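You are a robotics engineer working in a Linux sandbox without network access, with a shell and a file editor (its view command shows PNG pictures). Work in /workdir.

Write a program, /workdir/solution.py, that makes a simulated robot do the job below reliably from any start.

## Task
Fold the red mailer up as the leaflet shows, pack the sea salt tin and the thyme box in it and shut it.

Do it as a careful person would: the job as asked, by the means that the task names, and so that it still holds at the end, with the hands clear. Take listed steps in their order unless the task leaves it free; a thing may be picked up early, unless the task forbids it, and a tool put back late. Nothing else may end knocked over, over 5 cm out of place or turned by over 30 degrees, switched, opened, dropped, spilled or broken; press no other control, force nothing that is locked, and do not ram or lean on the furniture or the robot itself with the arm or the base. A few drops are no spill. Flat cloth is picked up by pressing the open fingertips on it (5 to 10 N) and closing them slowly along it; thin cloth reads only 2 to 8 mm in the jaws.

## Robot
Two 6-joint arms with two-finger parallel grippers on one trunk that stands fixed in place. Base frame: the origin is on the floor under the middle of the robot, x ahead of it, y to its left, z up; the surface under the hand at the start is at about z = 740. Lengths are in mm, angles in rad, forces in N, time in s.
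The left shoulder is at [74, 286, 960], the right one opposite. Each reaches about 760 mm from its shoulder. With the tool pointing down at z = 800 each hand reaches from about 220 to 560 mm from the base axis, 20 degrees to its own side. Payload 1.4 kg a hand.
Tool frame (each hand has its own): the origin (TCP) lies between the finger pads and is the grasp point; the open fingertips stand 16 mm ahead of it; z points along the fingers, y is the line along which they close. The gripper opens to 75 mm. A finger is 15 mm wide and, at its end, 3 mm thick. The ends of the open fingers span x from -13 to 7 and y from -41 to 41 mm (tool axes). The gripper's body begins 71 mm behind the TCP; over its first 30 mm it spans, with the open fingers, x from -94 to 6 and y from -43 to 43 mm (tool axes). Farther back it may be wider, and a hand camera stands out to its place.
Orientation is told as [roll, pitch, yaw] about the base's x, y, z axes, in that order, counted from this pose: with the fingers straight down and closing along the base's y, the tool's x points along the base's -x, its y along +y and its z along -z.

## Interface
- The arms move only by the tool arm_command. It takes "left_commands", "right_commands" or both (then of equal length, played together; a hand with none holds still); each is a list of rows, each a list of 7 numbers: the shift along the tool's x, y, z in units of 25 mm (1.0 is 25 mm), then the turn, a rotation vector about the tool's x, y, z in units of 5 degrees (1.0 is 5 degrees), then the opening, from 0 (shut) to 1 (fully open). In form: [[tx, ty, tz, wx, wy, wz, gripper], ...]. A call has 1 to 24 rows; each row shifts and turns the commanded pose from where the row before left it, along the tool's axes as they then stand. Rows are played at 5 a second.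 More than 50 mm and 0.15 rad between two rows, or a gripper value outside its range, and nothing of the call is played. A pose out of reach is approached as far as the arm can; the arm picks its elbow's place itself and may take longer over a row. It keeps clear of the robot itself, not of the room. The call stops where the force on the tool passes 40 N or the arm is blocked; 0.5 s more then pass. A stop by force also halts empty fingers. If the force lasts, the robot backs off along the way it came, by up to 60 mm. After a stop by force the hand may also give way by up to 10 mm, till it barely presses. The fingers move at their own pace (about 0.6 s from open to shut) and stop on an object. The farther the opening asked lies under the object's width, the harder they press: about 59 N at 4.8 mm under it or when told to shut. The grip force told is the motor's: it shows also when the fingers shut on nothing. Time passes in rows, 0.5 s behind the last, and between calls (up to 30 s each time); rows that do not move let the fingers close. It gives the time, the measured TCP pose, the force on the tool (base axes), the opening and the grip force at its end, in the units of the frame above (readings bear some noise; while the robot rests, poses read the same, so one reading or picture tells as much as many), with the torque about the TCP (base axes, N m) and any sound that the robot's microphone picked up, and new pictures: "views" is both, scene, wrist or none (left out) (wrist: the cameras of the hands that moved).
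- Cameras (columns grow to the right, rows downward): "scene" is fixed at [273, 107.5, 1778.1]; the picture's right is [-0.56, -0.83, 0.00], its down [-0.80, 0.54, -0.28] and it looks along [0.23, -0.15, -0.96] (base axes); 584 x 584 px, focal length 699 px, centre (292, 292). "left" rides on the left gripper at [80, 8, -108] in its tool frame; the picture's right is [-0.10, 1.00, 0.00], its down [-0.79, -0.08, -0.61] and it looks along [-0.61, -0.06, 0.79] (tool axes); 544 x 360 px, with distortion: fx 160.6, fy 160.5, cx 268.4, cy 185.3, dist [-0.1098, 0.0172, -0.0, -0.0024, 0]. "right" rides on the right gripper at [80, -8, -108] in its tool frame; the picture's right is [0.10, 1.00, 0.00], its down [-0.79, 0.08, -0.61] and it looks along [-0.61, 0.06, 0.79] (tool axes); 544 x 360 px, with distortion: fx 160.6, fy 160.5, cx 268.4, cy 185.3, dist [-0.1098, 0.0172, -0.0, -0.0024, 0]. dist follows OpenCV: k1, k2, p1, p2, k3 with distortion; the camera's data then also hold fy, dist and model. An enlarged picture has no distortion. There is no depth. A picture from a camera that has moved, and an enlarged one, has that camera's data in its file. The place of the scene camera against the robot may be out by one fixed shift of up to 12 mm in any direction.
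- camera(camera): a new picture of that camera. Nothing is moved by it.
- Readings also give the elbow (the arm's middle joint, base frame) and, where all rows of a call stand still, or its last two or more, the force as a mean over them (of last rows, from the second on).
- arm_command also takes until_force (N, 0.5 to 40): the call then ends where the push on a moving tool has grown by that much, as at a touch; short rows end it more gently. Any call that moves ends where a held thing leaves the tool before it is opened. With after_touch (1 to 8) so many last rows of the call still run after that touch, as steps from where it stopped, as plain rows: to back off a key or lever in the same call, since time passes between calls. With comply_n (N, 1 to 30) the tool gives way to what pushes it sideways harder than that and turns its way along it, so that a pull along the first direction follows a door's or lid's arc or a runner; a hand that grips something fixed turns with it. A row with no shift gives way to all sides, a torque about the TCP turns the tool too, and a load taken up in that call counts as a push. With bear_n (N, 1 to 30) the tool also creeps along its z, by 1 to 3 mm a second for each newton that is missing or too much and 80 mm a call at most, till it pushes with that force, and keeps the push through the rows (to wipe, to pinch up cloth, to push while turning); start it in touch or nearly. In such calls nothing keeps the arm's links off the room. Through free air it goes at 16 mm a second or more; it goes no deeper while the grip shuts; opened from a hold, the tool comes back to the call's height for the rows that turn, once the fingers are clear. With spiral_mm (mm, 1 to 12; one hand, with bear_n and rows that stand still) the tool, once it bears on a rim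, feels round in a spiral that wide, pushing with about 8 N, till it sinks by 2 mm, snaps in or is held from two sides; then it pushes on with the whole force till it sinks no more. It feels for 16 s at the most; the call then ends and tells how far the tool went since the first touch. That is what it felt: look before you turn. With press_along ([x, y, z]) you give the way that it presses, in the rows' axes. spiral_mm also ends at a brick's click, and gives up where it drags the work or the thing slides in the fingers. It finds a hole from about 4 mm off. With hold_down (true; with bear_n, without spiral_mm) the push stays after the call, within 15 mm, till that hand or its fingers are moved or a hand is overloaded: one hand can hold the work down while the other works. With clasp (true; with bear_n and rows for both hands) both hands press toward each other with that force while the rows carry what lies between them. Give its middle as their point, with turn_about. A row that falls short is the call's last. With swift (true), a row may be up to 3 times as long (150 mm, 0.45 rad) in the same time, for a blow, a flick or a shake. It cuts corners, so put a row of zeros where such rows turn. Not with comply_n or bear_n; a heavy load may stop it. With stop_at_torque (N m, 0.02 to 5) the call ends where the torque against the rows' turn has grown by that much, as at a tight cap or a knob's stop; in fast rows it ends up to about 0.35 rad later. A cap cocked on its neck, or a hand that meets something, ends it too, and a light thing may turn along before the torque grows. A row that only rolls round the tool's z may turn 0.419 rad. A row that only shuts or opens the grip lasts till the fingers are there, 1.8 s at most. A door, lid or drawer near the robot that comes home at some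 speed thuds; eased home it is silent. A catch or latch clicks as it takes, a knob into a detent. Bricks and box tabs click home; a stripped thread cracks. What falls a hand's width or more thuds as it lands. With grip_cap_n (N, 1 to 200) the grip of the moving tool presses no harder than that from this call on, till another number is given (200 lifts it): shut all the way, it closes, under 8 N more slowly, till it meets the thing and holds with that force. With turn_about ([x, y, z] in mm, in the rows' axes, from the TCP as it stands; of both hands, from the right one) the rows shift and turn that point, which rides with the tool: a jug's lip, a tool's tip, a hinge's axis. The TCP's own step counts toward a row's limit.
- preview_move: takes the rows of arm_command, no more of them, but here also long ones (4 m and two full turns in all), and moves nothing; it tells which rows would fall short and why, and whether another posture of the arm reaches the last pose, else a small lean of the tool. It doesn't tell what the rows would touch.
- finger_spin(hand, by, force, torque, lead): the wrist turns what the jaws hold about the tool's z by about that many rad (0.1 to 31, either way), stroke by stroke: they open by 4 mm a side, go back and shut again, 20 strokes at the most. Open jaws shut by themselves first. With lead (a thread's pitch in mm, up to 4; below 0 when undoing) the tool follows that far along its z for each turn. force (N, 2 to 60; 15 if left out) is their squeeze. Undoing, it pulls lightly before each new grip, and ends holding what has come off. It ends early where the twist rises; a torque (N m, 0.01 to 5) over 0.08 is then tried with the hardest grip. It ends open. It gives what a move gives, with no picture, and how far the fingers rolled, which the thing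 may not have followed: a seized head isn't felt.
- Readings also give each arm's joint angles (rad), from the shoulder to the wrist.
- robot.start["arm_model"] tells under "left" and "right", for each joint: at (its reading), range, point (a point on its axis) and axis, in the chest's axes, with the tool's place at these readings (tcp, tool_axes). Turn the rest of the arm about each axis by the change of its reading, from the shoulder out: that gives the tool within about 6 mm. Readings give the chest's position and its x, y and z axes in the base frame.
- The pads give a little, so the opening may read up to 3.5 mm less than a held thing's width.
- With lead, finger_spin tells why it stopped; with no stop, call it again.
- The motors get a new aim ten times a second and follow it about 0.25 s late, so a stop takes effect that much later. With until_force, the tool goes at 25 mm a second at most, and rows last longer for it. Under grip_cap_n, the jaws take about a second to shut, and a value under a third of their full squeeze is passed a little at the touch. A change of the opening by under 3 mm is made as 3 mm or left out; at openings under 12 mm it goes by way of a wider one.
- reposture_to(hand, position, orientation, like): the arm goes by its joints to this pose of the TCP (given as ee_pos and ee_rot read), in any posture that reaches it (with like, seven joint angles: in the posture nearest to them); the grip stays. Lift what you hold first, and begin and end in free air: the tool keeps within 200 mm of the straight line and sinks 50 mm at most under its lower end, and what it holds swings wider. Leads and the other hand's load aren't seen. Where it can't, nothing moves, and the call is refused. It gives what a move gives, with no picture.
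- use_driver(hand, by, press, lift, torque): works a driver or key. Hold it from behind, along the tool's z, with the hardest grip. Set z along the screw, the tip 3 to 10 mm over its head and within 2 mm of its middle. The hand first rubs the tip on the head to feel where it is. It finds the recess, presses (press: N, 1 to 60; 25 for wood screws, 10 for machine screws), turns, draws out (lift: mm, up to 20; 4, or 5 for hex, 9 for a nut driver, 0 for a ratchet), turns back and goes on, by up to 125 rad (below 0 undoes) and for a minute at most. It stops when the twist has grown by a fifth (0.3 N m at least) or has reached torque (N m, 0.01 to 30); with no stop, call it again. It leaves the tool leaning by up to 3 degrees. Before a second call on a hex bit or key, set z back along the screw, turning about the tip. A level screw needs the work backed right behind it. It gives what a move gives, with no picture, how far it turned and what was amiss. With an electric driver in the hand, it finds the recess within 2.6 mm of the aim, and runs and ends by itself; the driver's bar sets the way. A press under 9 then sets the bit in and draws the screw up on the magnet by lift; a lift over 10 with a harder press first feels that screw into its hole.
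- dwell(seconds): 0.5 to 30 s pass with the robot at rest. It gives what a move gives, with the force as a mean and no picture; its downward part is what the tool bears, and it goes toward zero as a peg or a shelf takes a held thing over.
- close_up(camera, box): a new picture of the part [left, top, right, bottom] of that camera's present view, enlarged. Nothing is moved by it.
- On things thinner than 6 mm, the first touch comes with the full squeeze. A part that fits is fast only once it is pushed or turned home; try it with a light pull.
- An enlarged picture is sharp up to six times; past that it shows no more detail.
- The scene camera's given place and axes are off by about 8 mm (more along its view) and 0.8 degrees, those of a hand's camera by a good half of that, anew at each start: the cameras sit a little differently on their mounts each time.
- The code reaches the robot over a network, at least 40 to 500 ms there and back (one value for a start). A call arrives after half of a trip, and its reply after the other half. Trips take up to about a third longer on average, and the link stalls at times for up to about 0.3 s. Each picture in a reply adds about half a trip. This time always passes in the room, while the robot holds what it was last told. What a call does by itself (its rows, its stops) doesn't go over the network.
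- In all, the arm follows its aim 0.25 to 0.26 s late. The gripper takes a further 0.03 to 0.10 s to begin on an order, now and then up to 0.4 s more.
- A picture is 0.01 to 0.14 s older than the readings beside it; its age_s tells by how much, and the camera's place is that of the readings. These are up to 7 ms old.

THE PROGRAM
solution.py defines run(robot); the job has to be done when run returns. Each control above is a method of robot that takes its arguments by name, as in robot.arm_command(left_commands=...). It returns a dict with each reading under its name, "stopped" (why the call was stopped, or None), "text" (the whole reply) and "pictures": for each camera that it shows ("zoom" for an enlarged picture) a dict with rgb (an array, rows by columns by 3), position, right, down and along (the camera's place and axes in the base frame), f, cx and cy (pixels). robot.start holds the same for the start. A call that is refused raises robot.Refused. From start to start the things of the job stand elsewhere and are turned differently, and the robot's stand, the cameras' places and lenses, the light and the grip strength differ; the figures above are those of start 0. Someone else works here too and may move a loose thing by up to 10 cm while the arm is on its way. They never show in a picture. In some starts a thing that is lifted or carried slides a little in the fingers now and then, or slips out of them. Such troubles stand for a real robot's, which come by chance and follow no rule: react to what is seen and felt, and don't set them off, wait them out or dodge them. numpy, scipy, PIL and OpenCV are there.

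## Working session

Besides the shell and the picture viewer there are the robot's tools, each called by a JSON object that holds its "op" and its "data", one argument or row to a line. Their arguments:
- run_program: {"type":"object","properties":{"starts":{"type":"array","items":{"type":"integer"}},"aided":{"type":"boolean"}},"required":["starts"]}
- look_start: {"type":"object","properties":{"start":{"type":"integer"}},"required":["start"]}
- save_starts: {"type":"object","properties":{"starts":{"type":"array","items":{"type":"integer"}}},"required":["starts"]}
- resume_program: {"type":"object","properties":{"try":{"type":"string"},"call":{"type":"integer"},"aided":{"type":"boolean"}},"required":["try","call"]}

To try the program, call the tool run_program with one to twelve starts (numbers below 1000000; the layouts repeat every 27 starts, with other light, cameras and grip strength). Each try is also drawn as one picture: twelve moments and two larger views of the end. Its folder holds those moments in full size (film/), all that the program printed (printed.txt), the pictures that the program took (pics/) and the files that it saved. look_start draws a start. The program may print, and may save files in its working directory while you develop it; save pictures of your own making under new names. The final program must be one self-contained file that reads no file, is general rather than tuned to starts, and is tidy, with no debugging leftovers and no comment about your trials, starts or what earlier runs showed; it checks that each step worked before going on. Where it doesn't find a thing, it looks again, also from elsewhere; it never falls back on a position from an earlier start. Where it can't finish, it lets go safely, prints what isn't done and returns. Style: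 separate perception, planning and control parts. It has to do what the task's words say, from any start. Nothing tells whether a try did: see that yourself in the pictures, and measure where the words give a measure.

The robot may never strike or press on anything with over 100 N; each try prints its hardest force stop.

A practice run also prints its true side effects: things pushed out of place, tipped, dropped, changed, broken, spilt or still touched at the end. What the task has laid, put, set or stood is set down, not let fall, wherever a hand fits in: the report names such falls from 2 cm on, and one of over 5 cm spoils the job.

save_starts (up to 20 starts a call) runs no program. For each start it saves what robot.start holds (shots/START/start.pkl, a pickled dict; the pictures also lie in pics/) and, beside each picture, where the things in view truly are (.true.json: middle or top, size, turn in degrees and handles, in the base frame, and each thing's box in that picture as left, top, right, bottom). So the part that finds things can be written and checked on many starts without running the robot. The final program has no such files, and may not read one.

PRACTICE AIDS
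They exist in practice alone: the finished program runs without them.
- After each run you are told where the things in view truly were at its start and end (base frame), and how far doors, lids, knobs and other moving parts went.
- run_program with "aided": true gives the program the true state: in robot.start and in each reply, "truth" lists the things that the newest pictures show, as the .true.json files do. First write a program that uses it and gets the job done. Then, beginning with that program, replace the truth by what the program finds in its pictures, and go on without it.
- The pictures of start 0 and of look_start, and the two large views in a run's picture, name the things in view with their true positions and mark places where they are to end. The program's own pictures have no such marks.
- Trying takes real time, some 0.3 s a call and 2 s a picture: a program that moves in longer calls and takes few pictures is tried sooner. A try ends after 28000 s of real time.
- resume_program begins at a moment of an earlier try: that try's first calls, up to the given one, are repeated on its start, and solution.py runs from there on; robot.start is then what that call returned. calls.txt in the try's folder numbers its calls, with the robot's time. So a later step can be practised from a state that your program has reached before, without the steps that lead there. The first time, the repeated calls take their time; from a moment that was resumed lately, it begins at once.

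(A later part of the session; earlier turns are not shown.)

```bash
cd /workdir && cat dev/h.py mk.sh res.sh lg.py pl.py ed.py && cat off/opt.py && ls off runs | head -150
```

```text
import pickle,sys,time,traceback,glob,os
np.set_printoptions(precision=1,suppress=True,linewidth=200)
RESUME=None; STOP=99; PROBE=(); CAMS=('scene',)
SH={k:(k[0]+k[-1] if isinstance(k,str) else 'LR'[k[1]>0]+''.join(w[0] for w in k[0].split('_'))) for k in HINGES}
TN={k:'red mailer '+({'front':'front wall','back':'back wall','lid':'lid','tuck':'tuck flap'}[k] if isinstance(k,str) else ('left ','right ')[k[1]>0]+{'outer':'outer wall','top':'wall top','inner':'inner wall','front_ear':'front ear','back_ear':'back ear','wing':'lid wing'}[k[0]]) for k in HINGES}
class H: probed={}; n=0; truth={}; fresh=set(); G=None; said={}; clock=0; looks=[]; out=[]; tally=None; step=0; job=None
def log(*a): print('[%d %.0f]'%(H.n,H.clock),*a,file=open('log.txt','a'))
def say(t): H.out.append(t); log('##',t)
def where_():
    f=sys._getframe(1); o=[]
    while f:
        if f.f_code.co_name in Job.__dict__ or f.f_code.co_name in('pick','hold_front','hold_tuck','slide','withdraw','search'): o.append('%s:%d'%(f.f_code.co_name,f.f_lineno-f.f_code.co_firstlineno))
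        f=f.f_back
    return o[0] if o else ''
def true_pose(name,turned=0):
    t=H.truth[name]; return H.G@place(*t['centre'][:2],t['yaw']+turned)
_ask=Rig.ask
def ask(s,c,**k):
    H.n+=1; r=_ask(s,c,**k); H.clock=r.get('clock',H.clock)
    for t in r.get('truth',[]): H.truth[t['name']]=t; H.fresh.add(t['name'])
    for p in r.get('pictures',{}).values(): p['call']=H.n
    if c in('arm_command','dwell'):
        ex=[l[:160] for l in r['text'].split('\n') if not l.startswith(('left_','right_','chest','clock','left joints','right joints','stops so'))]
        R=footing(H.job.state)[:3,:3].T
        log('  ',where_(),*['%s m%d,%d,%d g%.0f F%d,%d,%d'%(a.side[0],*(R@a.miss()).round(),a.width,*(R@a.felt).round()) for a in s.arms.values() if a.side+'_commands' in k],*ex)
        if H.step in PROBE and H.truth and not any(a.rows for a in s.arms.values()):
            M=footing(H.job.state); [H.job.eyes.view(n,apply(M,corners((-170,-90,0),(170,90,170)))) for n in CAMS]; o=[]
            for k in HINGES:
                t=H.truth.get(TN[k],{}).get('now',0)
                if abs(t-H.probed.get(k,0))>1.9: H.probed[k]=t; o.append('%s%.0f'%(SH[k],t))
            E=spot_of(inverse(M)@true_pose('red mailer'))
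            log('P',*o,'@%.0f,%.0f,%.0f'%tuple(E.values()) if max(map(abs,E.values()))>3.5 else '','T%d'%H.truth['red mailer']['tilt'] if H.truth['red mailer']['tilt']>1 else '')
    return r
Rig.ask=ask
def dump(v): return dict(name=v.name,lens={k:x for k,x in v.lens.items() if k!='rgb'},clear=cv2.imencode('.png',v.clear.astype('u1'))[1],pose=v.locate()[0])
_fit=fit_mailer
def fit_mailer(*a): r=_fit(*a); H.tally=r[1]; H.fitted=r[0]; return r
_track=track_mailer
def track_mailer(views,last,expected,*a):
    r=_track(views,last,expected,*a); st=H.fitted; T=None
    s=' '.join('%s%d/%d'%(v.name[0],*t) for v,t in zip(views,H.tally))+' @%.0f,%.0f,%.0f t%.0f'%(st['x'],st['y'],st['yaw'],st['tip'])
    if H.truth:
        E=spot_of(inverse(true_pose('red mailer'))@footing(st)); s+=' e%.1f,%.1f,%.1f T%d'%(E['x'],E['y'],E['yaw'],H.truth['red mailer']['tilt'])
        T={k:H.truth[TN[k]]['now'] for k in HINGES if TN[k] in H.fresh}|spot_of(true_pose('red mailer'))|{'tip':H.truth['red mailer']['tilt']}
    for k in HINGES:
        t=(T or {}).get(k,np.nan)
        if k in expected or abs(t-st[k])>4 or abs(st[k]-last[k])>4 or abs(t-H.said.get(k,0))>4: s+=' %s=%.0f(%.0f)'%(SH[k],st[k],t); H.said[k]=t if t==t else st[k]
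    log('LOOK' if r else 'LOST',where_(),s.replace('(nan)','')); H.fresh=set()
    H.looks.append(dict(views=[dump(v) for v in views],last=last,expected=dict(expected),more=a,truth=T,where=where_(),n=H.n,got=r)); return r
_fi=fit_item
def fit_item(views,item,where,steps):
    r=_fi(views,item,where,steps); s='%.0f,%.0f,%.0f %.2f'%(*spot_of(r[0]).values(),r[1])
    D=inverse(where)@r[0]; s+=' d%s%s'%(D[:3,3],np.degrees(rotlog(D[:3,:3])))
    if item.name in H.truth:
        t=H.truth[item.name]; s+=' e%s tilt%d uv%s'%(apply(r[0],9*Z)-apply(H.G,t['centre']),t.get('tilt',0),apply(inverse(true_pose('red mailer'))@H.G,t['centre']))
    log('ITEM',where_(),item.name[:3],s); H.looks.append(dict(views=[dump(v) for v in views],item=item.side,guess=where,steps=steps,n=H.n)); return r
_cal=Eyes.calibrate
def calibrate(s,views):
    r=_cal(s,views); say('cal%.2f'%(H.tally[:,0].sum()/H.tally[:,1].sum())+('' if r else '!')); log(H.tally.T)
    if r and H.truth: t=H.truth['red mailer']; H.G=footing(r)@inverse(place(*t['centre'][:2],t['yaw'])); log('gauge',footing(r)[:2,3]-t['centre'][:2],r['yaw']-t['yaw'])
    H.looks.append(dict(views=[dump(v)|dict(args=getattr(v.locate,'args',None)) for v in views],cal=r,truth=dict(H.truth),n=H.n)); return r
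Eyes.calibrate=calibrate
def save(job):
    job.rig.play()
    pickle.dump(dict(job={k:v for k,v in job.__dict__.items() if k not in('rig','arms','eyes','bench','places','packed','holds')},bench=job.bench and (job.bench.edge,job.bench.taken),places={i.side:p for i,p in job.places.items()},packed=[i.side for i in job.packed],holds=job.holds,
      arms={k:({n:getattr(a,n) for n in('command','sense','trim','force','at','aim','gap')},a.model.errors) for k,a in job.arms.items()},scene=job.eyes.scene_errors,H=(H.n,H.truth,H.G,H.said)),open('state_%d.pkl'%H.step,'wb'))
def run(robot):
    first=0; t0=time.time()
    if RESUME:
        d=glob.glob('/workdir/runs/%s'%RESUME[0])[0]; first=RESUME[1]; S=pickle.load(open(d+'/state_%d.pkl'%first,'rb'))
        robot.start.update(pickle.load(open(d+'/start.pkl','rb')))
    pickle.dump(dict(robot.start),open('start.pkl','wb')); H.job=job=Job(robot)
    if RESUME:
        job.__dict__.update(S['job']); job.bench=Bench(*S['bench']); job.places={ITEMS[s>0]:p for s,p in S['places'].items()}; job.packed={ITEMS[s>0] for s in S['packed']}; job.holds=S['holds']; job.eyes.scene_errors[:]=S['scene']; H.n,H.truth,H.G,H.said=S['H']
        for k,a in job.arms.items(): a.__dict__.update(S['arms'][k][0]); a.model.errors[:]=S['arms'][k][1]
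        job.rig.ask('dwell',seconds=.5); globals().get('PATCH',id)(job)
    try:
        for H.step,(name,check,action) in list(enumerate(job.steps()))[first:STOP]:
            save(job); log('STEP',H.step,name); k=[0]
            def act():
                k[0]+=1
                if k[0]>1: say('%d#%d'%(H.step,k[0]))
                try: action()
                except Trouble as t:
                    tb=[f for f in traceback.extract_tb(t.__traceback__) if f.name in Job.__dict__ or f.name in('pick','hold_front','hold_tuck')]
                    say('%d!%s:%s'%(H.step,tb[-1].name if tb else '',str(t)[:60])); raise
            job.complete(check,act)
            if H.step==0: b=job.bench; log('bench',b.edge,b.flip[:2,3])
        H.step+=1; save(job); say('DONE')
    except Trouble as t: say('FAILED %d %s'%(H.step,str(t)[:40])); job.withdraw()
    except Exception: say(traceback.format_exc()[-500:])
    pickle.dump(H.looks,open('looks.pkl','wb')); print(' | '.join(H.out),'n=%d'%H.n)
#!/bin/bash
cd /workdir; cat src/{kin,blank,arm,see,see2,plan,ctl,eyes,job}.py "$@" > solution.py; python3 -c "exec(open('/workdir/solution.py').read())"
#!/bin/bash
# res.sh run step [python]  -> builds and prints the call to resume at
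cd /workdir; echo -e "RESUME=('$1',$2)\n$3" > dev/r.py; ./mk.sh dev/h.py dev/r.py; python3 -c "import pickle;print(pickle.load(open('runs/$1/state_$2.pkl','rb'))['H'][0])"
#!/usr/bin/env python3
"lg.py run from to [all]"
import sys,re,glob
s=-1; said={}; d=sorted(glob.glob('/workdir/runs/'+(sys.argv[1] if '_' in sys.argv[1] else '*_start'+sys.argv[1])))[-1]; prev=None; out=[]
for l in open(d+'/log.txt'):
    m=re.match(r'\[(\d+) (\d+)\] (.*)',l)
    if not m: continue
    n,t=m[1],m[3]
    if t.startswith('STEP'): s=int(t.split()[1]); continue
    def f(m):
        v=(int(m[2]),int(m[3] or m[2])); o=said.get(m[1],(0,0))
        if max(abs(v[0]-o[0]),abs(v[1]-o[1]))<=4 or not m[3] and abs(v[0]-o[0])<=4: return ''
        said[m[1]]=v; return m[0] if v[0]!=v[1] else ' %s=%d'%(m[1],v[0])
    t=re.sub(r' (\w+)=(-?\d+)(?:\((-?\d+)\))?',f,t)
    lo,hi=int(sys.argv[2]),int(sys.argv[3])
    if not (lo<=s<=hi if hi<30 else lo<=int(n)<=hi) or t.startswith('  ') and len(sys.argv)<5: continue
    t=re.sub(r' ([slr])(\d+)/(\d+)',lambda m:' %s%d'%(m[1],100*int(m[2])/max(1,int(m[3]))),t)
    t=re.sub(r' t-?[01] ',' ',t); t=re.sub(r' T[01]\b','',t); t=re.sub(r'-?\d+\.\d*(?=[ ,\]]|$)',lambda m:m[0] if re.match(r'0\.\d\d',m[0]) else '%d'%round(float(m[0])),t); t=' '.join(t.replace('LOOK ','L ').replace('[ ','[').split())
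    key=t.split()[0]
    if key==prev and ':' in key and 'stop' not in out[-1] and 'heard' not in out[-1] and sys.argv[4:]!=['full']: out.pop()
    prev=key; out.append(n+' '+t)
print('\n'.join(out))
#!/usr/bin/env python3
"pl.py run from to : one-line probe log (steps or calls)"
import sys,re,glob
d=sorted(glob.glob('/workdir/runs/'+(sys.argv[1] if '_' in sys.argv[1] else '*_start'+sys.argv[1])))[-1]; s=-1; lo,hi=map(int,sys.argv[2:4]); o=''
for l in open(d+'/log.txt'):
    m=re.match(r'\[(\d+) (\d+)\] (.*)',l)
    if not m: continue
    n,t=int(m[1]),m[3]
    if t.startswith('STEP'): s=int(t.split()[1]); t='\nS%d'%s
    if not (lo<=s<=hi if hi<30 else lo<=n<=hi) or 'hold_' in t and len(sys.argv)<5: continue
    if t.startswith('  '): t='; '+('%d'%n if len(sys.argv)>4 else '')+re.sub(r' F[-\d,]+| g0|^\w+|(?<= )[lr] m','',t.strip())[:60]
    elif t.startswith('LOOK'): t=' LOOK'
    elif t.startswith('P'): t=' '+' '.join(t.split()[1:])
    o+=t
print(o)
def edit(f,*pairs):
    f='/workdir/'+f; s=open(f).read()
    for a,b in zip(pairs[::2],pairs[1::2]):
        assert s.count(a)==1,(f,s.count(a),a); s=s.replace(a,b)
    open(f,'w').write(s)
def swap(f,name,new):
    "replace the def/method called name"
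    import re
    f='/workdir/'+f; s=open(f).read(); m=re.search(r'^( *)def '+name+r'\(.*\n(?:\1 .*\n|\n(?=\n*\1 ))*',s,re.M); assert m,name
    open(f,'w').write(s[:m.start()]+new.lstrip('\n')+s[m.end():])
"pose optimiser. frames: (M, angles, {s:(T in mailer frame,gap,skip)})"
exec(open('/workdir/off/chk.py').read())
from scipy.spatial import ConvexHull
from scipy.spatial.distance import cdist
def planes(P):
    E=ConvexHull(P).equations; return E[np.unique(E.round(3),axis=0,return_index=True)[1]]
def fpiece(zs): return np.array([(x,y,z) for z in zs for x in(np.interp(-z,[-16,0,25,40,48],[-4,-16,-45,-65,-92]),6) for y in(0,np.interp(16-z,[0,35,60,70],[2.5,9,24,26]))])
FP=[planes(fpiece(z)) for z in((16,-20),(-20,-40),(-40,-48,-70))]
RP=[planes(box((-98,-52,-76),(8,52,-51),200)),planes(box((-94,-43,-101),(6,43,-71),200)),planes(BODY[-104:]),planes(box((0,-12,-135),(60,12,-120),200)),planes(box((60,-26,-138),(104,26,-96),200))]
def sd(P,Es): return np.min([(P@E[:,:3].T+E[:,3]).max(1) for E in Es],0)
def hand_sd(P,T,gap):
    Q=apply(inverse(T),P); F=Q.copy(); F[:,1]=abs(F[:,1])-gap/2
    return sd(F,FP),sd(Q,RP)
def grid(poly):
    g=[(u,v) for u in np.arange(poly[:,0].min()+5,poly[:,0].max(),14) for v in np.arange(poly[:,1].min()+5,poly[:,1].max(),14) if cv2.pointPolygonTest(poly.astype('f4'),(u,v),False)>0]
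    g+=[p for a,b in zip(poly,np.roll(poly,-1,0)) for p in np.linspace(a,b,int(np.linalg.norm(b-a)/8)+1,endpoint=False)]
    return np.c_[g,np.full(len(g),1.5)]
GR={n:grid(p[3]) for n,p in PANELS.items()}; _c={}
def cardpts(ang):
    k=str(ang)
    if k not in _c: ps=panel_poses(ang); _c[k]=np.vstack([apply(ps[n],GR[n]) for n in GR])
    return _c[k]
NM=[n for n in GR for _ in GR[n]]; NI=np.array([list(GR).index(n) for n in NM])
COARSE=np.vstack([fpiece((16,-20,-48)),fpiece((16,-20,-48))*[1,-1,1],box((-94,-43,-101),(6,43,-71),28),BODY[-104::3],box((60,-26,-138),(104,26,-96),40)])
WANT=dict(room=45,tab=20,plate=28,body=18,fing=7,arms=65)
def clear(M,ang,hands):
    P=cardpts(ang); out={}; S={}
    for s,(T,gap,skip) in hands.items():
        h='left' if s<0 else 'right'; c='LR'[s>0]; f,b=hand_sd(P,T,gap); f[np.isin(NI,[list(GR).index(n) for n in ['floor',*skip] if n!='tip'])]=99
        if 'tip' in skip: f=f+np.maximum(0,12-.3*np.maximum(0,np.linalg.norm(P-apply(T,[0,0,16]),axis=1)-15))
        S[s],q,room=arm_spheres(h,M@T); rg=K[h].range
        out['room',c]=(room*100,np.minimum(q-rg[:,0],rg[:,1]-q).argmin()+1); out['fing',c]=(f.min(),NM[f.argmin()]); out['body',c]=(b.min(),NM[b.argmin()])
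        W=apply(M@T,COARSE[24:]); A=np.vstack([np.c_[W,np.zeros(len(W))],S[s][12:]])
        out['tab',c]=((A[:,2]-A[:,3]).min()-740,'')
        out['plate',c]=(plate_dist(h,M@T,gap,S[s]),'')
    if len(hands)==2:
        d=(cdist(S[-1][:,:3],S[1][:,:3])-S[-1][:,3:]-S[1][:,3]).min()
        for s in S:
            A=np.vstack([np.c_[apply(M@hands[s][0],COARSE),np.zeros(len(COARSE))],S[s][12:]])
            d=min(d,(np.minimum(*hand_sd(A[:,:3],M@hands[-s][0],hands[-s][1]))-A[:,3]).min())
        out['arms','']=(d,'')
    return out
def optimise(f,x0,sig,iters=40,pop=24,want={},reg=.02,extra=None,seed=0):
    W={**WANT,**want}; x0=np.array(x0,float); sig=np.array(sig,float)*np.ones(len(x0)); rng=np.random.default_rng(seed)
    def cost(x): return sum((max(0,W[k[0]]-v[0])/max(12,W[k[0]]*.6))**2 for fr in f(x) for k,v in clear(*fr).items())+reg*(((x-x0)/sig)**2).mean()+(extra(x) if extra else 0)
    m=np.zeros(len(x0)); C=np.eye(len(x0)); best=(cost(x0),x0); w=np.log(pop/3+.5)-np.log(np.arange(1,pop//3+1)); w/=w.sum()
    for it in range(iters):
        D=rng.multivariate_normal(m,C,pop); c=np.array([cost(x0+d*sig) for d in D]); o=c.argsort()[:len(w)]
        if c[o[0]]<best[0]: best=(c[o[0]],x0+D[o[0]]*sig)
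        E=D[o]-m; C=.8*C+.2*(E.T*w)@E; m=w@D[o]
    x=best[1].round(); print('cost %.2f'%best[0],x.astype(int).tolist()); report(f(x),W); return x
def report(frames,W=WANT):
    for i,fr in enumerate(frames):
        t=' '.join('%s%s=%.0f:%s'%(*k,v[0],v[1] if not isinstance(v[1],tuple) else v[1][0]) for k,v in clear(*fr).items() if v[0]<W[k[0]]-1)
        if t: print('  ',i,t)
def show(frames,eyes=((-500,-150,350),(-1,0,500))):
    ims=[draw(M,ang,[('left' if s<0 else 'right',M@T,g) for s,(T,g,_) in hands.items()],e,size=360,span=430) for M,ang,hands in frames for e in eyes]; sheet(ims,'/workdir/pics/m.png',min(4,len(ims)))
def tilted(tip,du,dv,heading,at=(0,0,16)):
    R=rotvec(np.radians([-dv,du,0]))@turn(Z,heading+180)@TOOL_DOWN
    return pose(R,np.array(tip,float)-R@np.array(at,float))
def mir(s,tip,du,dv,heading,at=(0,0,16)):
    return tilted((s*tip[0],tip[1],tip[2]),s*du,dv,90+s*(heading-90),(at[0],s*at[1],at[2]))
off:
chk.py
crops.py
dry.py
dry2.py
fr.py
fr2.py
fr3.py
lib.py
opt.py
ortho.py
pc.py
plate.pkl
show.py
t1.py
t10.py
t11.py
t12.py
t13.py
t14.py
t15.py
t16.py
t2.py
t3.py
t4.py
t5.py
t6.py
t7.py
t8.py
t9.py
things.py

runs:
003_start2
005_start13
006_start9
007_start36
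007_start63
007_start9
008_start9
009_start9
010_start9
011_start9
012_start9
013_start9
014_start9
015_start9
016_start9
017_start36
017_start4
017_start9
018_start9
019_start9
020_start9
021_start9
022_start9
023_start9
024_start9
025_start9
026_start9
027_start9
028_start9
029_start9
030_start9
031_start9
032_start9
033_start9
034_start9
035_start9
036_start9
037_start9
038_start9
039_start9
040_start9
041_start9
042_start9
043_start9
044_start9
045_start9
046_start9
047_start9
048_start9
049_start9
050_start9
051_start9
052_start9
053_start9
054_start9
055_start9
056_start9
057_start9
058_start13
058_start16
058_start23
058_start47
058_start5
059_start0
059_start5
059_start9
060_start5
061_start5
062_start5
063_start0
063_start1
063_start16
063_start2
063_start23
063_start3
063_start4
063_start9
064_start4
```

```bash
cd /workdir && head -30 off/chk.py && cat off/t16.py && cat off/lib.py | head -30
```

```text
import sys,pickle,numpy as np,cv2
exec(open('/workdir/src/kin.py').read()); exec(open('/workdir/src/blank.py').read())
np.set_printoptions(precision=2,suppress=True,linewidth=200)
am=pickle.load(open('/workdir/shots/0/start.pkl','rb'))['arm_model']
K={h:Kinematics(am[h],np.array([0,0,960.])) for h in('left','right')}
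def box(lo,hi,d=12):
    g=[np.linspace(a,b,max(2,int((b-a)/d)+1)) for a,b in zip(lo,hi)]
    P=np.stack(np.meshgrid(*g,indexing='ij'),-1).reshape(-1,3)
    return P[(np.isclose(P,lo)|np.isclose(P,hi)).any(1)]
def finger():
    P=[]
    for z in np.arange(16,-55,-5.):
        xb=np.interp(-z,[-16,0,25,40,48],[-4,-16,-45,-65,-92]); t=np.interp(16-z,[0,35,60,70],[2.5,9,24,26])
        for x in np.linspace(xb,6,int((6-xb)/7)+2): P+=[(x,0,z),(x,t,z)]
    return np.array(P)
FING=finger()
BODY=np.vstack([box((-98,-52,-76),(8,52,-51)),box((-94,-43,-101),(6,43,-71)),[(-44+32*np.cos(a),32*np.sin(a),z) for a in np.arange(0,6.28,.5) for z in range(-100,-200,-14)]])
CAM=np.vstack([box((0,-12,-135),(60,12,-120)),box((60,-26,-138),(104,26,-96))])
def hand_parts(T,gap):
    f=FING+[0,gap/2,0]
    return dict(f1=apply(T,f),f2=apply(T,f*[1,-1,1]),body=apply(T,BODY),cam=apply(T,CAM))
def arm_spheres(h,T):
    q,room=K[h].solve(T); _,p,a=K[h].chain(q); S=[]
    for A,B,r in((p[1],p[2],42),(p[2],p[3],38),(p[3],p[4],42)):
        S+=[(*(A+(B-A)*t),r) for t in np.linspace(0,1,int(np.linalg.norm(B-A)/25)+2)]
    return np.array(S),q,room
def poly_dist(P,poly):
    a=poly; b=np.roll(poly,-1,0); d=b-a; w=P[:,None,:2]-a
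    t=np.clip((w*d).sum(2)/(d*d).sum(1),0,1); e=np.linalg.norm(w-t[...,None]*d,axis=2).min(1)
    c=((a[:,1]>P[:,None,1])!=(b[:,1]>P[:,None,1]))&(w[...,0]<d[:,0]*w[...,1]/np.where(d[:,1]==0,1e-9,d[:,1]))
exec(open('/workdir/off/lib.py').read())
ims=[]
for r,ns in((5,(48,57,439)),(9,(75,388))):
  for l in looks(r):
    if 'item' in l and l['n'] in ns:
        it=ITEMS[l['item']>0]; V=views_of(l)
        for v in V:
            P,c=fit_item([v],it,l['guess'],l['steps']); im=v.lens['rgb'][...,::-1].copy(); im[v.clear<.5]=im[v.clear<.5]*.6+[70,30,0]
            for T,col in((l['guess'],(0,0,255)),(P,(0,255,0))):
                for p in v.pixels(apply(T,label_border(it)[0])).reshape(-1,2): cv2.circle(im,tuple(p.round().astype(int).tolist()),3,col,-1)
            cv2.putText(im,'%d %.2f'%(l['n'],c),(5,40),0,1.3,(0,255,255),3); ims.append(im)
l=looks(5)[0]; V=views_of(l); pl=[x['guess'] for x in looks(5)[1:3]]; e,tk=map_counter(V,l['cal'],pl); b=Bench(e,tk); im=(np.exp(mosaic(V,MAP))*128).clip(0,255)[...,::-1].astype('u1'); im[tk]=im[tk]//2+np.uint8([120,0,0]); n=b.needed(footing(l['cal'])); im[n]=im[n]//2+np.uint8([0,120,0]); ims.append(im)
sheet(ims,5,280)
import pickle,sys,time,os
os.environ['OMP_NUM_THREADS']=os.environ['OPENBLAS_NUM_THREADS']='1'
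for _f in 'kin blank arm see see2 plan ctl'.split():
    if os.path.exists(f'/workdir/src/{_f}.py'): exec(compile(open(f'/workdir/src/{_f}.py').read(),_f,'exec'))
np.set_printoptions(precision=2,suppress=True,linewidth=200)
def overlay(v,state,text=''):
    im=v.lens['rgb'][...,::-1].copy(); im[v.clear<.5]=im[v.clear<.5]*.6+[70,30,0]
    if state:
        poses=frame(state)@np.array(list(panel_poses(state).values())); k,P,o=red_borders(v,poses)
        if len(P):
            for p,d in zip(v.pixels(P),border_offsets(v,P,o,2)[0]): cv2.circle(im,tuple((p*8).round().astype(int).tolist()),10,(0,255,0) if abs(d)<1.5 else (255,0,255),-1,cv2.LINE_AA,3)
    cv2.putText(im,text,(3,20),0,.7,(0,255,255),2); return im
def sheet(ims,cols,size=400,f='/workdir/pics/m.png'):
    out=[]
    for im in ims:
        k=size/max(im.shape[:2]); im=cv2.resize(im,None,fx=k,fy=k,interpolation=cv2.INTER_AREA); out.append(im)
    h=max(i.shape[0] for i in out); out=[np.pad(i,((0,h-i.shape[0]),(0,size-i.shape[1]),(0,0))) for i in out]
    while len(out)%cols: out.append(out[0]*0)
    cv2.imwrite(f,np.vstack([np.hstack(out[i:i+cols]) for i in range(0,len(out),cols)]))
def undump(w):
    v=View(w['name'],{**w['lens'],'rgb':cv2.imdecode(w['jpg'],1)},lambda p=w['pose']:(p,None),[]); v.clear=cv2.imdecode(w['clear'],0).astype('f')
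    v.vote=cv2.resize(np.where(v.red>RED,1,-v.clear).astype('f'),None,fx=1/3,fy=1/3,interpolation=cv2.INTER_AREA); return v
def load58(n):
    d=pickle.load(open(f'/workdir/runs/058_start{n}/data.pkl','rb')); d['V']=[undump(w) for w in d['V']]; d['W']=[undump(w) for w in d['W']]; return d
import glob
def rundir(r): return sorted(glob.glob('/workdir/runs/'+(r if '_' in str(r) else '*_start%s'%r)))[-1]
def looks(r):
    d=rundir(r); L=pickle.load(open(d+'/looks.pkl','rb'))
    for l in L: l['dir']=d
    return L
```

```bash
cd /workdir && ./pl.py 064_start4 9 11 | cut -c1-3000; echo; for s in 0 9 23 1; do echo "== $s"; ./lg.py 063_start$s 8 11 | cut -c1-170 | head -24; done
```

```text
S9 ft82 bk88 Li19 Ri19 Lfe-10 Rfe-10 Lbe-16 Rbe-16 Lw-11    ft88 @-4,-1,5 bk84 @2,42,39 @-1,45,40 @1,43,39 @4,39,38 @5,36,38; :4 1,-3,0 ; :4 0,0,-2 ; :5 2,2,1 ; :5 2,1,-1 Rbe-8; :5 2,-4,1 Rbe8; :5 3,-3,0 Rbe21; :5 2,-6,-1 bk88 Rbe34; :5 0,-6,-1 Rbe53; :5 1,-5,-2 Rbe69; :5 3,1,0 Rbe78; :5 19,7,-2 bk90 Rbe63 Rw3; :5 17,5,-2 bk80 Rbe94 Rw7 @-5,4,3; :5 0,0,2 bk78 Rbe113 @-5,4,3; :5 1,-2,1 Rbe129 @-5,4,3; :5 @-5,4,3; :6 2,2,1 Rbe77 @-5,4,2; :7 0,10,-1 @-4,4,2 LOOK
S10; :4 38,0,10; :4 1,-3,0; :5 1,-3,0; :5 0,1,1; :5 2,-4,0; :5 2,-4,-1; :5 3,-4,-1; :5 3,-5,-2; :5; :6 1,3,0; :7 2,1,0 LOOK
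S11; :4 2,-1,-2 bk92 Rfe88; :4 1,-3,1 bk88; :10 1,-3,0 ; :10 2,3,1 ; :10 1,0,0 ; :11 0,-2,-1 ; :12 -1,1,4 Ro78 Rt8 Ri36 Rbe86; :12 -1,0,3 ; :13 2,-4,-1 g9 bk80 Ro39 Rt1 Ri21 Rbe77; :13 1,3,0 g9 ; :13 -1,2,0 g9 ; :14 -5,-4,3 g40 bk78 Ro90 Rt4 Ri24 Rfe90 Rbe90; :14 -2,0,3 g40 ; :14 -4,2,5 g31 Ro86 Rt52 Ri81; :14 -2,2,2 g31 Ri86; :14 Ri94; :17 6,-4,-3 g48 Ro89 Rt48 Ri108; :17 3,-1,-3 g48 ; :17 1,-2,-3 g48 Ri105; :18 -3,0,-2 g28 Ri113; :19 4,-5,-4 g8 ft90 Rt57 Ri122; :23 3,-4,-3 g9 Rt59 Ri120; :23 3,-6,-3 g9 ; :23 3,-7,-3 g9 ; :23 3,-8,-4 g9 ; :23 0,0,0 g9 ; :23 4,-4,2 g9 bk80; :23 4,-5,-3 g9 ; :23 4,-6,-4 g9 ; :23 1,1,-1 g8 ; :23 4,-4,-3 g9 ; :23 4,-5,-3 g9 ; :23 4,-6,-4 g9 ; :25 1,3,1 g9 ; :26 -2,4,1 g40 Rt51 Ri110; :28 -1,-3,-2 Ro51 Rt36 Ri79 Rfe88 Rbe79; :28 -1,0,0 ; :29 -8,-4,-3 Ro64 Rt30 Ri86 Rbe111; :31 5,8,-3 Rt32 LOOK## FAILED 11 it does not hold; :11 2,4,2 g20 Ri71 Rbe80; :14 0,-6,-2 ; :11 2,5,3 g22 ft87; :14 -2,2,-1 Ro52

== 0
143 L raise_back:6 s93 l91 r93 @369,12,-126 t13 e1,-1,1 T12
155 L raise_back:16 s94 l95 r93 @370,14,-125 e0,-1,0 bk=133 Ro=7(0) Ri=13 Rbe=-5(0)
160 L raise_back:16 s92 l93 r93 @370,14,-125 e0,-1,0 Lbe=-5 Rbe=-7(-5) Lw=-5(-11)
165 L raise_back:16 s93 l75 r98 @370,14,-125 e0,-1,0 bk=141(142) Lbe=-13(-16) Rbe=-17(-16) Lw=-13(-18)
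170 L raise_back:16 s93 l67 r95 @370,14,-125 e0,-1,0 bk=145(148) Li=26(21) Lbe=-25(-30) Rbe=-30 Lw=-20(-25)
176 L raise_back:25 s88 l95 r88 @370,13,-125 e1,0,0 bk=91 Ro=1(0) Li=20(21) Ri=17(20) Lbe=-25 Rbe=-26(-25) Lw=-15
181 L hold_front:7 s85 l74 r93 @369,12,-125 e2,-1,0
189 L hold_front:16 s78 l85 r84 @402,-9,-90 e0,0,0 ft=87
203 L fold_ear:7 s87 l85 r92 @402,-9,-90 e1,0,0 bk=80(79) Rbe=85(84)
217 L fold_ear:7 s84 l91 r91 @403,-8,-90 e1,1,0 Rfe=91(90)
245 L roll_side:31 s65 l78 r84 @405,-8,-89 e0,3,1 bk=90(88) Ro=89(90) Rt=91(81) Ri=86(98) Rbe=90(89)
== 9
169 L raise_back:6 s100 l81 r93 @370,17,-128 t15 e1,-2,0 T15
184 L raise_back:16 s86 l79 r97 @393,19,-115 e-1,0,0 bk=138(137) Lbe=-6(-7) Rbe=-5(-4) Rw=-7(-8)
189 L raise_back:16 s85 l74 r93 @393,19,-115 e-2,0,0
194 L raise_back:16 s84 l77 r97 @393,20,-115 e-2,0,0
199 L raise_back:16 s86 l78 r98 @393,19,-115 e-2,0,0 Rbe=-11(-10)
207 L raise_back:25 s92 l87 r89 @392,17,-115 e1,0,0 bk=85(138)
214 L hold_front:7 s93 l83 r89 @392,17,-115 e1,0,0 bk=85(86)
227 L hold_front:16 s93 l88 r84 @401,-1,-90 e0,1,0 ft=89
242 L fold_ear:7 s81 l85 r95 @400,-1,-90 t3 e0,1,0 bk=73(70) Rbe=87(86)
258 L fold_ear:7 s93 l86 r96 @400,-1,-90 e0,1,0 Rfe=89(88)
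290 L roll_side:31 s88 l94 r90 @400,-1,-91 e-1,1,0 bk=88 Ro=90 Rt=92(95) Ri=86
== 23
162 L raise_back:6 s64 l70 r96 @369,8,-127 t16 e1,-2,0 T15
174 LOST raise_back:16 s37 l41 r96 @391,11,-113 t3 e0,-3,1 bk=139(138) Lbe=0(-8) Rbe=-5(-6) Lw=-5(-4) Rw=-8(-9)
177 L raise_back:16 s59 l69 r98 @392,10,-114 e1,-1,0
181 L raise_back:16 s62 l62 r91 @392,10,-114 e1,0,0
185 L raise_back:16 s61 l67 r94 @392,10,-114 e0,0,0
190 L raise_back:16 s56 l62 r92 @392,11,-114 t2 e0,-1,0
198 L raise_back:25 s86 l85 r96 @394,8,-114 e0,2,0 bk=85(84) Lbe=-5 Lw=-0(1)
202 L hold_front:7 s65 l87 r95 @392,9,-114 e0,0,0
214 L hold_front:16 s75 l87 r85 @401,-10,-91 e-1,0,0 ft=87(88)
228 L fold_ear:7 s77 l86 r95 @400,-10,-92 e0,0,0 bk=72(71) Rbe=86
241 L fold_ear:7 s75 l87 r96 @401,-11,-92 e0,0,0 Rfe=88(90)
272 L roll_side:31 s79 l85 r91 @399,-10,-92 e-2,0,0 bk=88 Ro=90 Rt=92(94) Ri=86
== 1
208 L raise_back:6 s100 l78 r97 @363,24,-126 t19 e-1,-3,0 T18
220 L raise_back:16 s83 l69 r97 @387,26,-113 e-3,0,0 bk=138 Lbe=1(-11) Rbe=-7(-6) Lw=-7(-10) Rw=-10
224 L raise_back:16 s81 l66 r95 @388,26,-113 e-2,0,0
228 L raise_back:16 s83 l77 r96 @388,26,-113 e-3,0,0 ld=-7(-1)
234 L raise_back:25 s93 l87 r97 @387,24,-113 e-1,0,0 bk=80 ld=0 Lbe=-1 Rbe=-1 Lw=1
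238 L hold_front:7 s93 l85 r98 @387,24,-113 e-1,0,0
250 L hold_front:16 s81 l88 r84 @400,1,-90 e0,1,0 ft=89
265 L fold_ear:7 s75 l75 r81 @398,3,-91 t14 e-1,-1,-1 bk=74(61) Li=14(20) Ri=11(20) Rbe=81
278 L fold_ear:7 s80 l81 r90 @398,2,-91 t5 e-1,0,-1 bk=66(61) Rfe=88(89)
319 L roll_side:31 s71 l75 r76 @406,-7,-92 e-2,4,-1 bk=68(66) Ro=60(90) Rt=-7(9) Li=21(20) Ri=23(73) Rfe=93(88) Rbe=92(90)
319 ## 11#2
354 L roll_side:31 s66 l70 r75 @406,-7,-91 e0,4,0 Ro=51(55) Rt=108(23) Ri=78(73) Rbe=90(81)
354 ## 11#3
367 ## 11!roll_side:stopped in row 1 (right hand): the force on the tool passed
375 LOST complete:10 s33 l8 r5 @499,-67,-93 t29 e14,23,0 T64 ft=89(72) bk=40(68) ld=-21(-1) Ro=73(50) Rt=6(23) Lfe=-5(-10) Rfe=67(89) Rw=-16(-8)
378 LOST complete:10 s16 l27 r20 @510,-59,-88 t29 e5,34,5 T64 bk=-8 ld=13 tk=5 Ro=68(50) Rt=92(23) Ri=86(72) Rfe=90(89)
382 LOST complete:10 s33 l19 r15 @505,-68,-93 t23 e14,29,0 T64 bk=30 ld=-15 tk=-4 Ro=77(50) Rt=-5(23) Rbe=146
385 LOST complete:10 s47 l20 r34 @509,-49,-92 t21 e-5,32,1 T64 bk=-10 ld=7 Lo=-5 Ro=87(50) Rt=95(23) Li=29(20) Rbe=39
389 LOST complete:10 s36 l15 r29 @503,-81,-92 t24 e27,28,1 T64 bk=22 ld=-9 Ro=82(50) Rt=-19(23) Rbe=147(81)
392 LOST complete:10 s20 l7 r29 @512,-79,-87 t21 e25,37,6 T64 bk=-7 Rt=-6(23) Lfe=3(-10) Rbe=105(81)
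396 LOST complete:10 s20 l0 r13 @491,-74,-88 t38 e21,16,5 T64 bk=38(68) ld=-10(-0) Lo=-0(1) Ro=74(50) Rt=2(23) Lfe=-4(-10) Rbe=90(81)
399 LOST complete:10 s13 l0 r35 @524,-82,-92 t18 e27,49,1 T64 ft=80(72) bk=93(68) Lo=-5(1) Rt=94(23) Lfe=-16(-10)
399 ## FAILED 11 the mailer was not found
```

```bash
cd /workdir && for s in 0 9 23 1 2 3 4 16; do echo "== $s"; ./lg.py 063_start$s 8 8 full | cut -c1-110 | sed 's/raise_back//' | tr '\n' ';' | cut -c1-1500; echo; done
```

```text
== 0
137 :6 l m2,-2,-1 g0 F0,1,3;138 :6 l m2,-1,-2 g0 F6,-6,4;139 :6 l m1,1,2 g0 F6,-7,4;140 :6 l m-1,1,0 g0 F-6,6,-3;143 L :6 s93 l91 r93 @369,12,-126 t13 e1,-1,1 T12;144 :8 l m-1,1,0 g0 F6,-6,4;145 :10 l m-5,5,-1 g0 F-1,0,29 r m0,-1,0 g0 F0,-5,4;146 :12 r m1,2,4 g0 F-1,0,-5;147 :12 r m-2,4,7 g0 F6,-3,4;148 :12 r m-2,1,5 g0 F6,-5,4;149 :12 r m1,-5,5 g0 F-8,10,-2;150 :12 r m0,-5,4 g0 F3,-2,4;151 :12 r m1,-3,1 g0 F-8,7,-3;152 :12;155 L :16 s94 l95 r93 @370,14,-125 e0,-1,0 bk=133 Ro=7(0) Ri=13 Rbe=-5(0);156 :20 r m3,2,7 g0 F12,-2,6;157 :20 r m3,1,5 g0 F1,5,8;160 L :16 s92 l93 r93 @370,14,-125 e0,-1,0 Lbe=-5 Rbe=-7(-5) Lw=-5(-11);161 :20 r m3,4,8 g0 F1,5,10;162 :20 r m3,2,6 g0 F1,6,12;165 L :16 s93 l75 r98 @370,14,-125 e0,-1,0 bk=141(142) Lbe=-13(-16) Rbe=-17(-16) Lw=-13(-18);166 :20 r m3,2,7 g0 F0,7,13;167 :20 r m2,0,4 g0 F-1,7,14;170 L :16 s93 l67 r95 @370,14,-125 e0,-1,0 bk=145(148) Li=26(21) Lbe=-25(-30) Rbe=-30 Lw=-20(-25);171 :21;172 :23 r m2,0,1 g0 F-2,6,-3;173 :25 l m1,-1,1 g0 F-5,6,-1 r m0,1,2 g0 F4,-8,0;176 L :25 s88 l95 r88 @370,13,-125 e1,0,0 bk=91 Ro=1(0) Li=20(21) Ri=17(20) Lbe=-25 Rbe=-26(-25) Lw=;

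== 9
163 :6 l m2,0,-2 g0 F0,-1,3;164 :6 l m4,-2,-5 g0 F-6,8,-4;165 :6 l m1,2,-1 g0 F2,0,-5;166 :6 l m-1,2,2 g0 F0,3,-4;169 L :6 s100 l81 r93 @370,17,-128 t15 e1,-2,0 T15;170 :8 l m-1,0,2 g0 F6,-6,4;171 :10 l m-3,0,1 g0 F3,-1,28 r m3,0,1 g0 F0,-5,4;172 :10 r m0,4,2 g0 F1,2,3;173 :10 r m0,-1,0 g0 F1,0,3;174 :12 r m4,-2,5 g0 F0,-1,-5;175 :12 r m1,-2,5 g0 F6,-2,4;176 :12 r m2,13,25 g0 F6,-4,4;177 :12 r m-2,-9,-3 g0 F0,4,4;178 :12 r m0,-4,-2 g0 F-6,7,-3;179 :12 r m1,9,0 g0 F-7,9,0;180 :12 r m1,8,0 g0 F13,1,2;181 :12;184 L :16 s86 l79 r97 @393,19,-115 e-1,0,0 bk=138(137) Lbe=-6(-7) Rbe=-5(-4) Rw=-7(-8);185 :20 r m6,-4,1 g0 F12,-7,4;186 :20 r m6,-4,1 g0 F15,-9,4;189 L :16 s85 l74 r93 @393,19,-115 e-2,0,0;190 :20 r m6,-1,5 g0 F-9,12,1;191 :20 r m6,-1,4 g0 F1,6,8;194 L :16 s84 l77 r97 @393,20,-115 e-2,0,0;195 :20 r m6,2,8 g0 F-9,12,4;196 :20 r m6,2,7 g0 F18,-6,8;199 L :16 s86 l78 r98 @393,19,-115 e-2,0,0 Rbe=-11(-10);200 :20 r m5,4,10 g0 F-7,13,6;201 :20 r m5,3,8 g0 F3,6,11;202 :21;203 :23 r m3,4,2 g0 F0,9,-2;204 :25 l m0,3,2 g0 F-5,7,0 r m2,1,2 g0 F1,-2,-4;207 L :25 s92 l87 r89 @392,17,-115 e1,0,0 bk=85(138);

== 23
157 :6 l m2,-1,0 g0 F-1,0,2;158 :6 l m0,0,-3 g0 F7,-7,3;159 :6 l m0,-2,-1 g0 F1,-1,-3;162 L :6 s64 l70 r96 @369,8,-127 t16 e1,-2,0 T15;163 :8 l m-1,-1,0 g0 F5,-7,4;164 :10 l m-3,1,1 g0 F2,-4,29 r m2,1,0 g0 F-1,-5,4;165 :12 r m1,-1,4 g0 F-1,0,-5;166 :12 r m-2,-2,16 g0 F2,-4,4;167 :12 r m-2,-9,4 g0 F-1,2,5;168 :12 r m-1,-2,-2 g0 F-5,7,-4;169 :12 r m0,7,2 g0 F-7,10,0;170 :12 r m1,6,1 g0 F3,4,5;171 :12;174 LOST :16 s37 l41 r96 @391,11,-113 t3 e0,-3,1 bk=139(138) Lbe=0(-8) Rbe=-5(-6) Lw=-5(-4) Rw=-8(-9;177 L :16 s59 l69 r98 @392,10,-114 e1,-1,0;178 :20 r m1,-4,1 g0 F9,-6,3;181 L :16 s62 l62 r91 @392,10,-114 e1,0,0;182 :20 r m2,-1,4 g0 F-9,10,2;185 L :16 s61 l67 r94 @392,10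,-114 e0,0,0;186 :20 r m2,2,7 g0 F-8,12,3;187 :20 r m2,2,7 g0 F8,-2,8;190 L :16 s56 l62 r92 @392,11,-114 t2 e0,-1,0;191 :20 r m3,5,10 g0 F-8,11,4;192 :20 r m3,4,9 g0 F3,4,10;193 :21;194 :23 r m3,3,1 g0 F1,9,-3;195 :25 l m0,1,4 g0 F-2,3,-2 r m0,1,3 g0 F0,0,-4;198 L :25 s86 l85 r96 @394,8,-114 e0,2,0 bk=85(84) Lbe=-5 Lw=-0(1);

== 1
203 :6 l m2,0,1 g0 F1,1,3;204 :6 l m2,-1,-2 g0 F-4,6,-4;205 :6 l m0,0,-1 g0 F-6,7,-4;208 L :6 s100 l78 r97 @363,24,-126 t19 e-1,-3,0 T18;209 :8 l m-1,-1,1 g0 F0,1,3;210 :10 l m-4,3,-1 g0 F-2,1,28 r m1,-1,-1 g0 F0,-5,5;211 :12 r m1,-2,5 g0 F-1,-1,-5;212 :12 r m-3,-4,15 g0 F3,-4,2;213 :12 r m-3,-9,4 g0 F0,0,4;214 :12 r m-3,-2,0 g0 F-5,7,-3;215 :12 r m-1,9,2 g0 F-8,10,1;216 :12 r m-1,7,1 g0 F9,1,6;217 :12;220 L :16 s83 l69 r97 @387,26,-113 e-3,0,0 bk=138 Lbe=1(-11) Rbe=-7(-6) Lw=-7(-10) Rw=-10;221 :20 r m-1,-3,1 g0 F9,-4,3;224 L :16 s81 l66 r95 @388,26,-113 e-2,0,0;225 :20 r m-1,0,4 g0 F-12,12,2;228 L :16 s83 l77 r96 @388,26,-113 e-3,0,0 ld=-7(-1);229 :21;230 :23 r m1,5,2 g0 F0,10,-3;231 :25 l m3,1,3 g0 F1,-1,-3 r m0,2,3 g0 F0,0,-4;234 L :25 s93 l87 r97 @387,24,-113 e-1,0,0 bk=80 ld=0 Lbe=-1 Rbe=-1 Lw=1;

== 2
163 :6 l m1,-1,-1 g0 F-1,1,3;166 L :6 s99 l69 r94 @364,-29,-127 t14 e1,-2,1 T14;167 :8 l m1,-1,-1 g0 F5,-8,4;168 :10 l m-1,3,0 g0 F-3,2,28 r m1,4,1 g0 F-1,-6,5;169 :10 r m0,3,0 g0 F0,-1,4;170 :10 r m1,1,-1 g0 F0,7,-5;171 :12 r m1,2,2 g0 F0,0,-7;172 :12 r m1,5,4 g0 F7,-5,4;173 :12 r m-2,1,0 g0 F2,5,2;174 :12 r m-3,3,-1 g0 F-8,11,-3;175 :12 r m-2,1,-1 g0 F-8,7,-2;176 :12;179 L :16 s93 l76 r93 @362,-27,-128 e0,-1,1 bk=128(127) Ri=15(20) Rw=2(3);180 :20 r m-2,6,1 g0 F-7,8,1;181 :20 r m-1,5,1 g0 F-5,7,1;184 L :16 s93 l83 r93 @362,-27,-128 e0,-1,1 bk=137(135) Rbe=-5(-1);185 :20 r m-2,8,5 g0 F-1,7,9;186 :20 r m-1,6,2 g0 F-2,8,9;189 L :16 s93 l56 r97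 @362,-27,-129 e0,-2,1 bk=143(142) Ro=5(-0) Lbe=-13(-16) Rbe=-16(-17) Lw=-2(-14;190 :21;191 :23 r m0,3,1 g0 F-1,7,-3;192 :25 l m2,1,2 g0 F-5,7,0 r m1,0,1 g0 F4,-7,-1;195 L :25 s96 l87 r94 @362,-28,-129 e1,-1,1 bk=84 Ro=-1(-0) Lbe=-7(-8) Rbe=-4 Lw=-3;

== 3
152 :6 l m1,-1,-1 g0 F0,0,3;155 L :6 s90 l80 r96 @372,26,-128 t16 e1,-2,0 T15;156 :8 l m1,0,0 g0 F6,-8,3;157 :10 l m3,-1,3 g0 F0,-3,28 r m-1,-2,-1 g0 F1,-5,4;158 :12 r m1,-2,3 g0 F1,0,-6;159 :12 r m-1,2,7 g0 F7,-4,4;160 :12 r m-2,1,4 g0 F8,-3,5;161 :12 r m1,-6,3 g0 F-7,8,-2;162 :12 r m0,-5,5 g0 F9,-7,3;163 :12 r m1,-5,1 g0 F-11,8,-2;164 :12;167 L :16 s82 l92 r90 @372,27,-128 e0,-2,0 bk=130 Lbe=-5(0) Rbe=-5(0);168 :20 r m-3,0,6 g0 F8,0,5;169 :20 r m-1,-1,4 g0 F0,4,7;172 L :16 s83 l80 r96 @371,27,-128 t2 e0,-2,0 bk=137(136) Lw=-1(-8);173 :20 r m0,2,8 g0 F1,4,9;174 :20 r m-1,1,7 g0 F2,4,10;177 L :16 s87 l76 r97 @371,27,-128 t2 e0,-2,0 Lbe=-8(-10) Rbe=-11(-10) Lw=-3(-13);178 :20 r m0,1,6 g0 F-5,7,13;179 :20 r m-1,-1,5 g0 F0,4,13;182 L :16 s80 l64 r94 @371,27,-128 t2 e0,-2,0 bk=142(145) Lbe=-8(-24) Rbe=-22(-24) Lw=-5(-22);183 :21;184 :23 r m0,0,1 g0 F-2,5,-5;185 :25 l m0,2,3 g0 F-6,6,1 r m0,-2,1 g0 F5,-6,0;188 L :25 s87 l85 r96 @373,26,-128 e0,0,0 bk=87 Lbe=-14 Rbe=-14 Lw=-11;

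== 4
160 :6 l m2,0,-1 g0 F0,0,3;161 :6 l m-2,0,-3 g0 F-6,7,-3;162 :6 l m-2,0,-2 g0 F-8,7,-5;163 :6 l m0,-1,0 g0 F-8,7,-5;166 L :6 s98 l92 r94 @372,34,-128 t16 e1,-3,0 T15;167 :8 l m0,3,4 g0 F5,-7,3;168 :8 l m1,1,0 g0 F6,-8,3;169 :10 l m0,-4,-2 g0 F3,-7,31 r m1,0,0 g0 F2,-4,6;170 :12 r m4,-2,4 g0 F-1,-1,-7;171 :12 r m0,4,3 g0 F6,-3,3;172 :12 r m0,-2,4 g0 F-1,3,-4;173 :12 r m-1,-4,2 g0 F-2,2,-3;174 :12;177 L :16 s90 l93 r90 @372,35,-128 e0,-3,0 bk=130 Ro=-5(0);178 :20 r m0,1,6 g0 F10,-1,5;181 L :16 s88 l95 r95 @372,35,-128 e0,-3,0 bk=135 Lbe=-5(-1) Lw=2(-6);182 :20 r m4,3,8 g0 F-4,5,10;183 :20 r m4,1,5 g0 F0,6,10;186 L :16 s87 l70 r97 @371,35,-128 e1,-3,0 bk=140(141) Li=25(19) Lbe=-8(-12) Rbe=-12 Lw=1(-14);187 :20 r m3,2,8 g0 F0,6,10;188 :20 r m3,1,5 g0 F-2,8,13;191 L :16 s85 l62 r94 @371,34,-129 e1,-3,-1 bk=145 ld=-6(-4) Lbe=-8(-23) Rbe=-22(-23) Lw=-1(-20);192 :21;193 :23 r m1,2,1 g0 F-3,4,-4;194 :25 l m-1,3,3 g0 F-7,6,1 r m3,-1,1 g0 F6,-7,-1;197 L :25 s90 l94 r96 @373,35,-128 e-1,-1,0 bk=88 ld=-1(-0) Li=20(19) Lbe=-15(-16) Rbe=-16 Lw=-11;

== 16
160 :6 l m2,-2,0 g0 F-1,0,2;161 :6 l m1,1,-1 g0 F8,-8,3;164 L :6 s77 l87 r94 @399,19,-126 t18 e1,-2,0 T19;165 :8 l m-1,2,1 g0 F5,-6,4;166 :10 l m-2,1,1 g0 F0,-3,29 r m2,0,1 g0 F1,-7,4;167 :12 r m1,-2,6 g0 F1,-2,-5;168 :12 r m1,-3,5 g0 F3,-5,2;169 :12 r m0,2,7 g0 F8,-5,4;170 :12 r m-1,1,5 g0 F7,-6,4;171 :12 r m1,-3,5 g0 F-10,12,-2;172 :12 r m1,-3,5 g0 F-10,12,-1;173 :12 r m-1,-6,2 g0 F-10,6,0;174 :12 r m0,-6,1 g0 F-8,4,0;175 :12;178 L :16 s67 l87 r93 @398,20,-125 e1,0,1 bk=131;179 :20 r m0,2,4 g0 F-4,5,0;182 L :16 s76 l87 r95 @399,22,-126 e-1,-1,1 Lbe=-7(-2);183 :20 r m2,5,8 g0 F-5,7,10;184 :20 r m2,3,6 g0 F-1,6,11;187 L :16 s82 l86 r98 @398,21,-126 e0,-1,1 bk=140(142) tk=-6(0) Lbe=-12(-14) Rbe=-13(-14) Lw=1(-13);188 :20 r m1,4,8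 g0 F-6,9,10;189 :20 r m1,3,7 g0 F0,7,11;192 L :16 s78 l83 r97 @398,21,-126 e0,-1,1 Lbe=-20(-22) Rbe=-21(-22);193 :21;194 :23 r m0,2,1 g0 F-1,6,-4;195 :25 l m-1,1,1 g0 F-7,9,0 r m1,0,1 g0 F5,-8,-1;198 L :25 s90 l93 r88 @399,19,-126 e1,1,1 bk=86 tk=0 Lbe=-13 Rbe=-13 Lw=-8;
```

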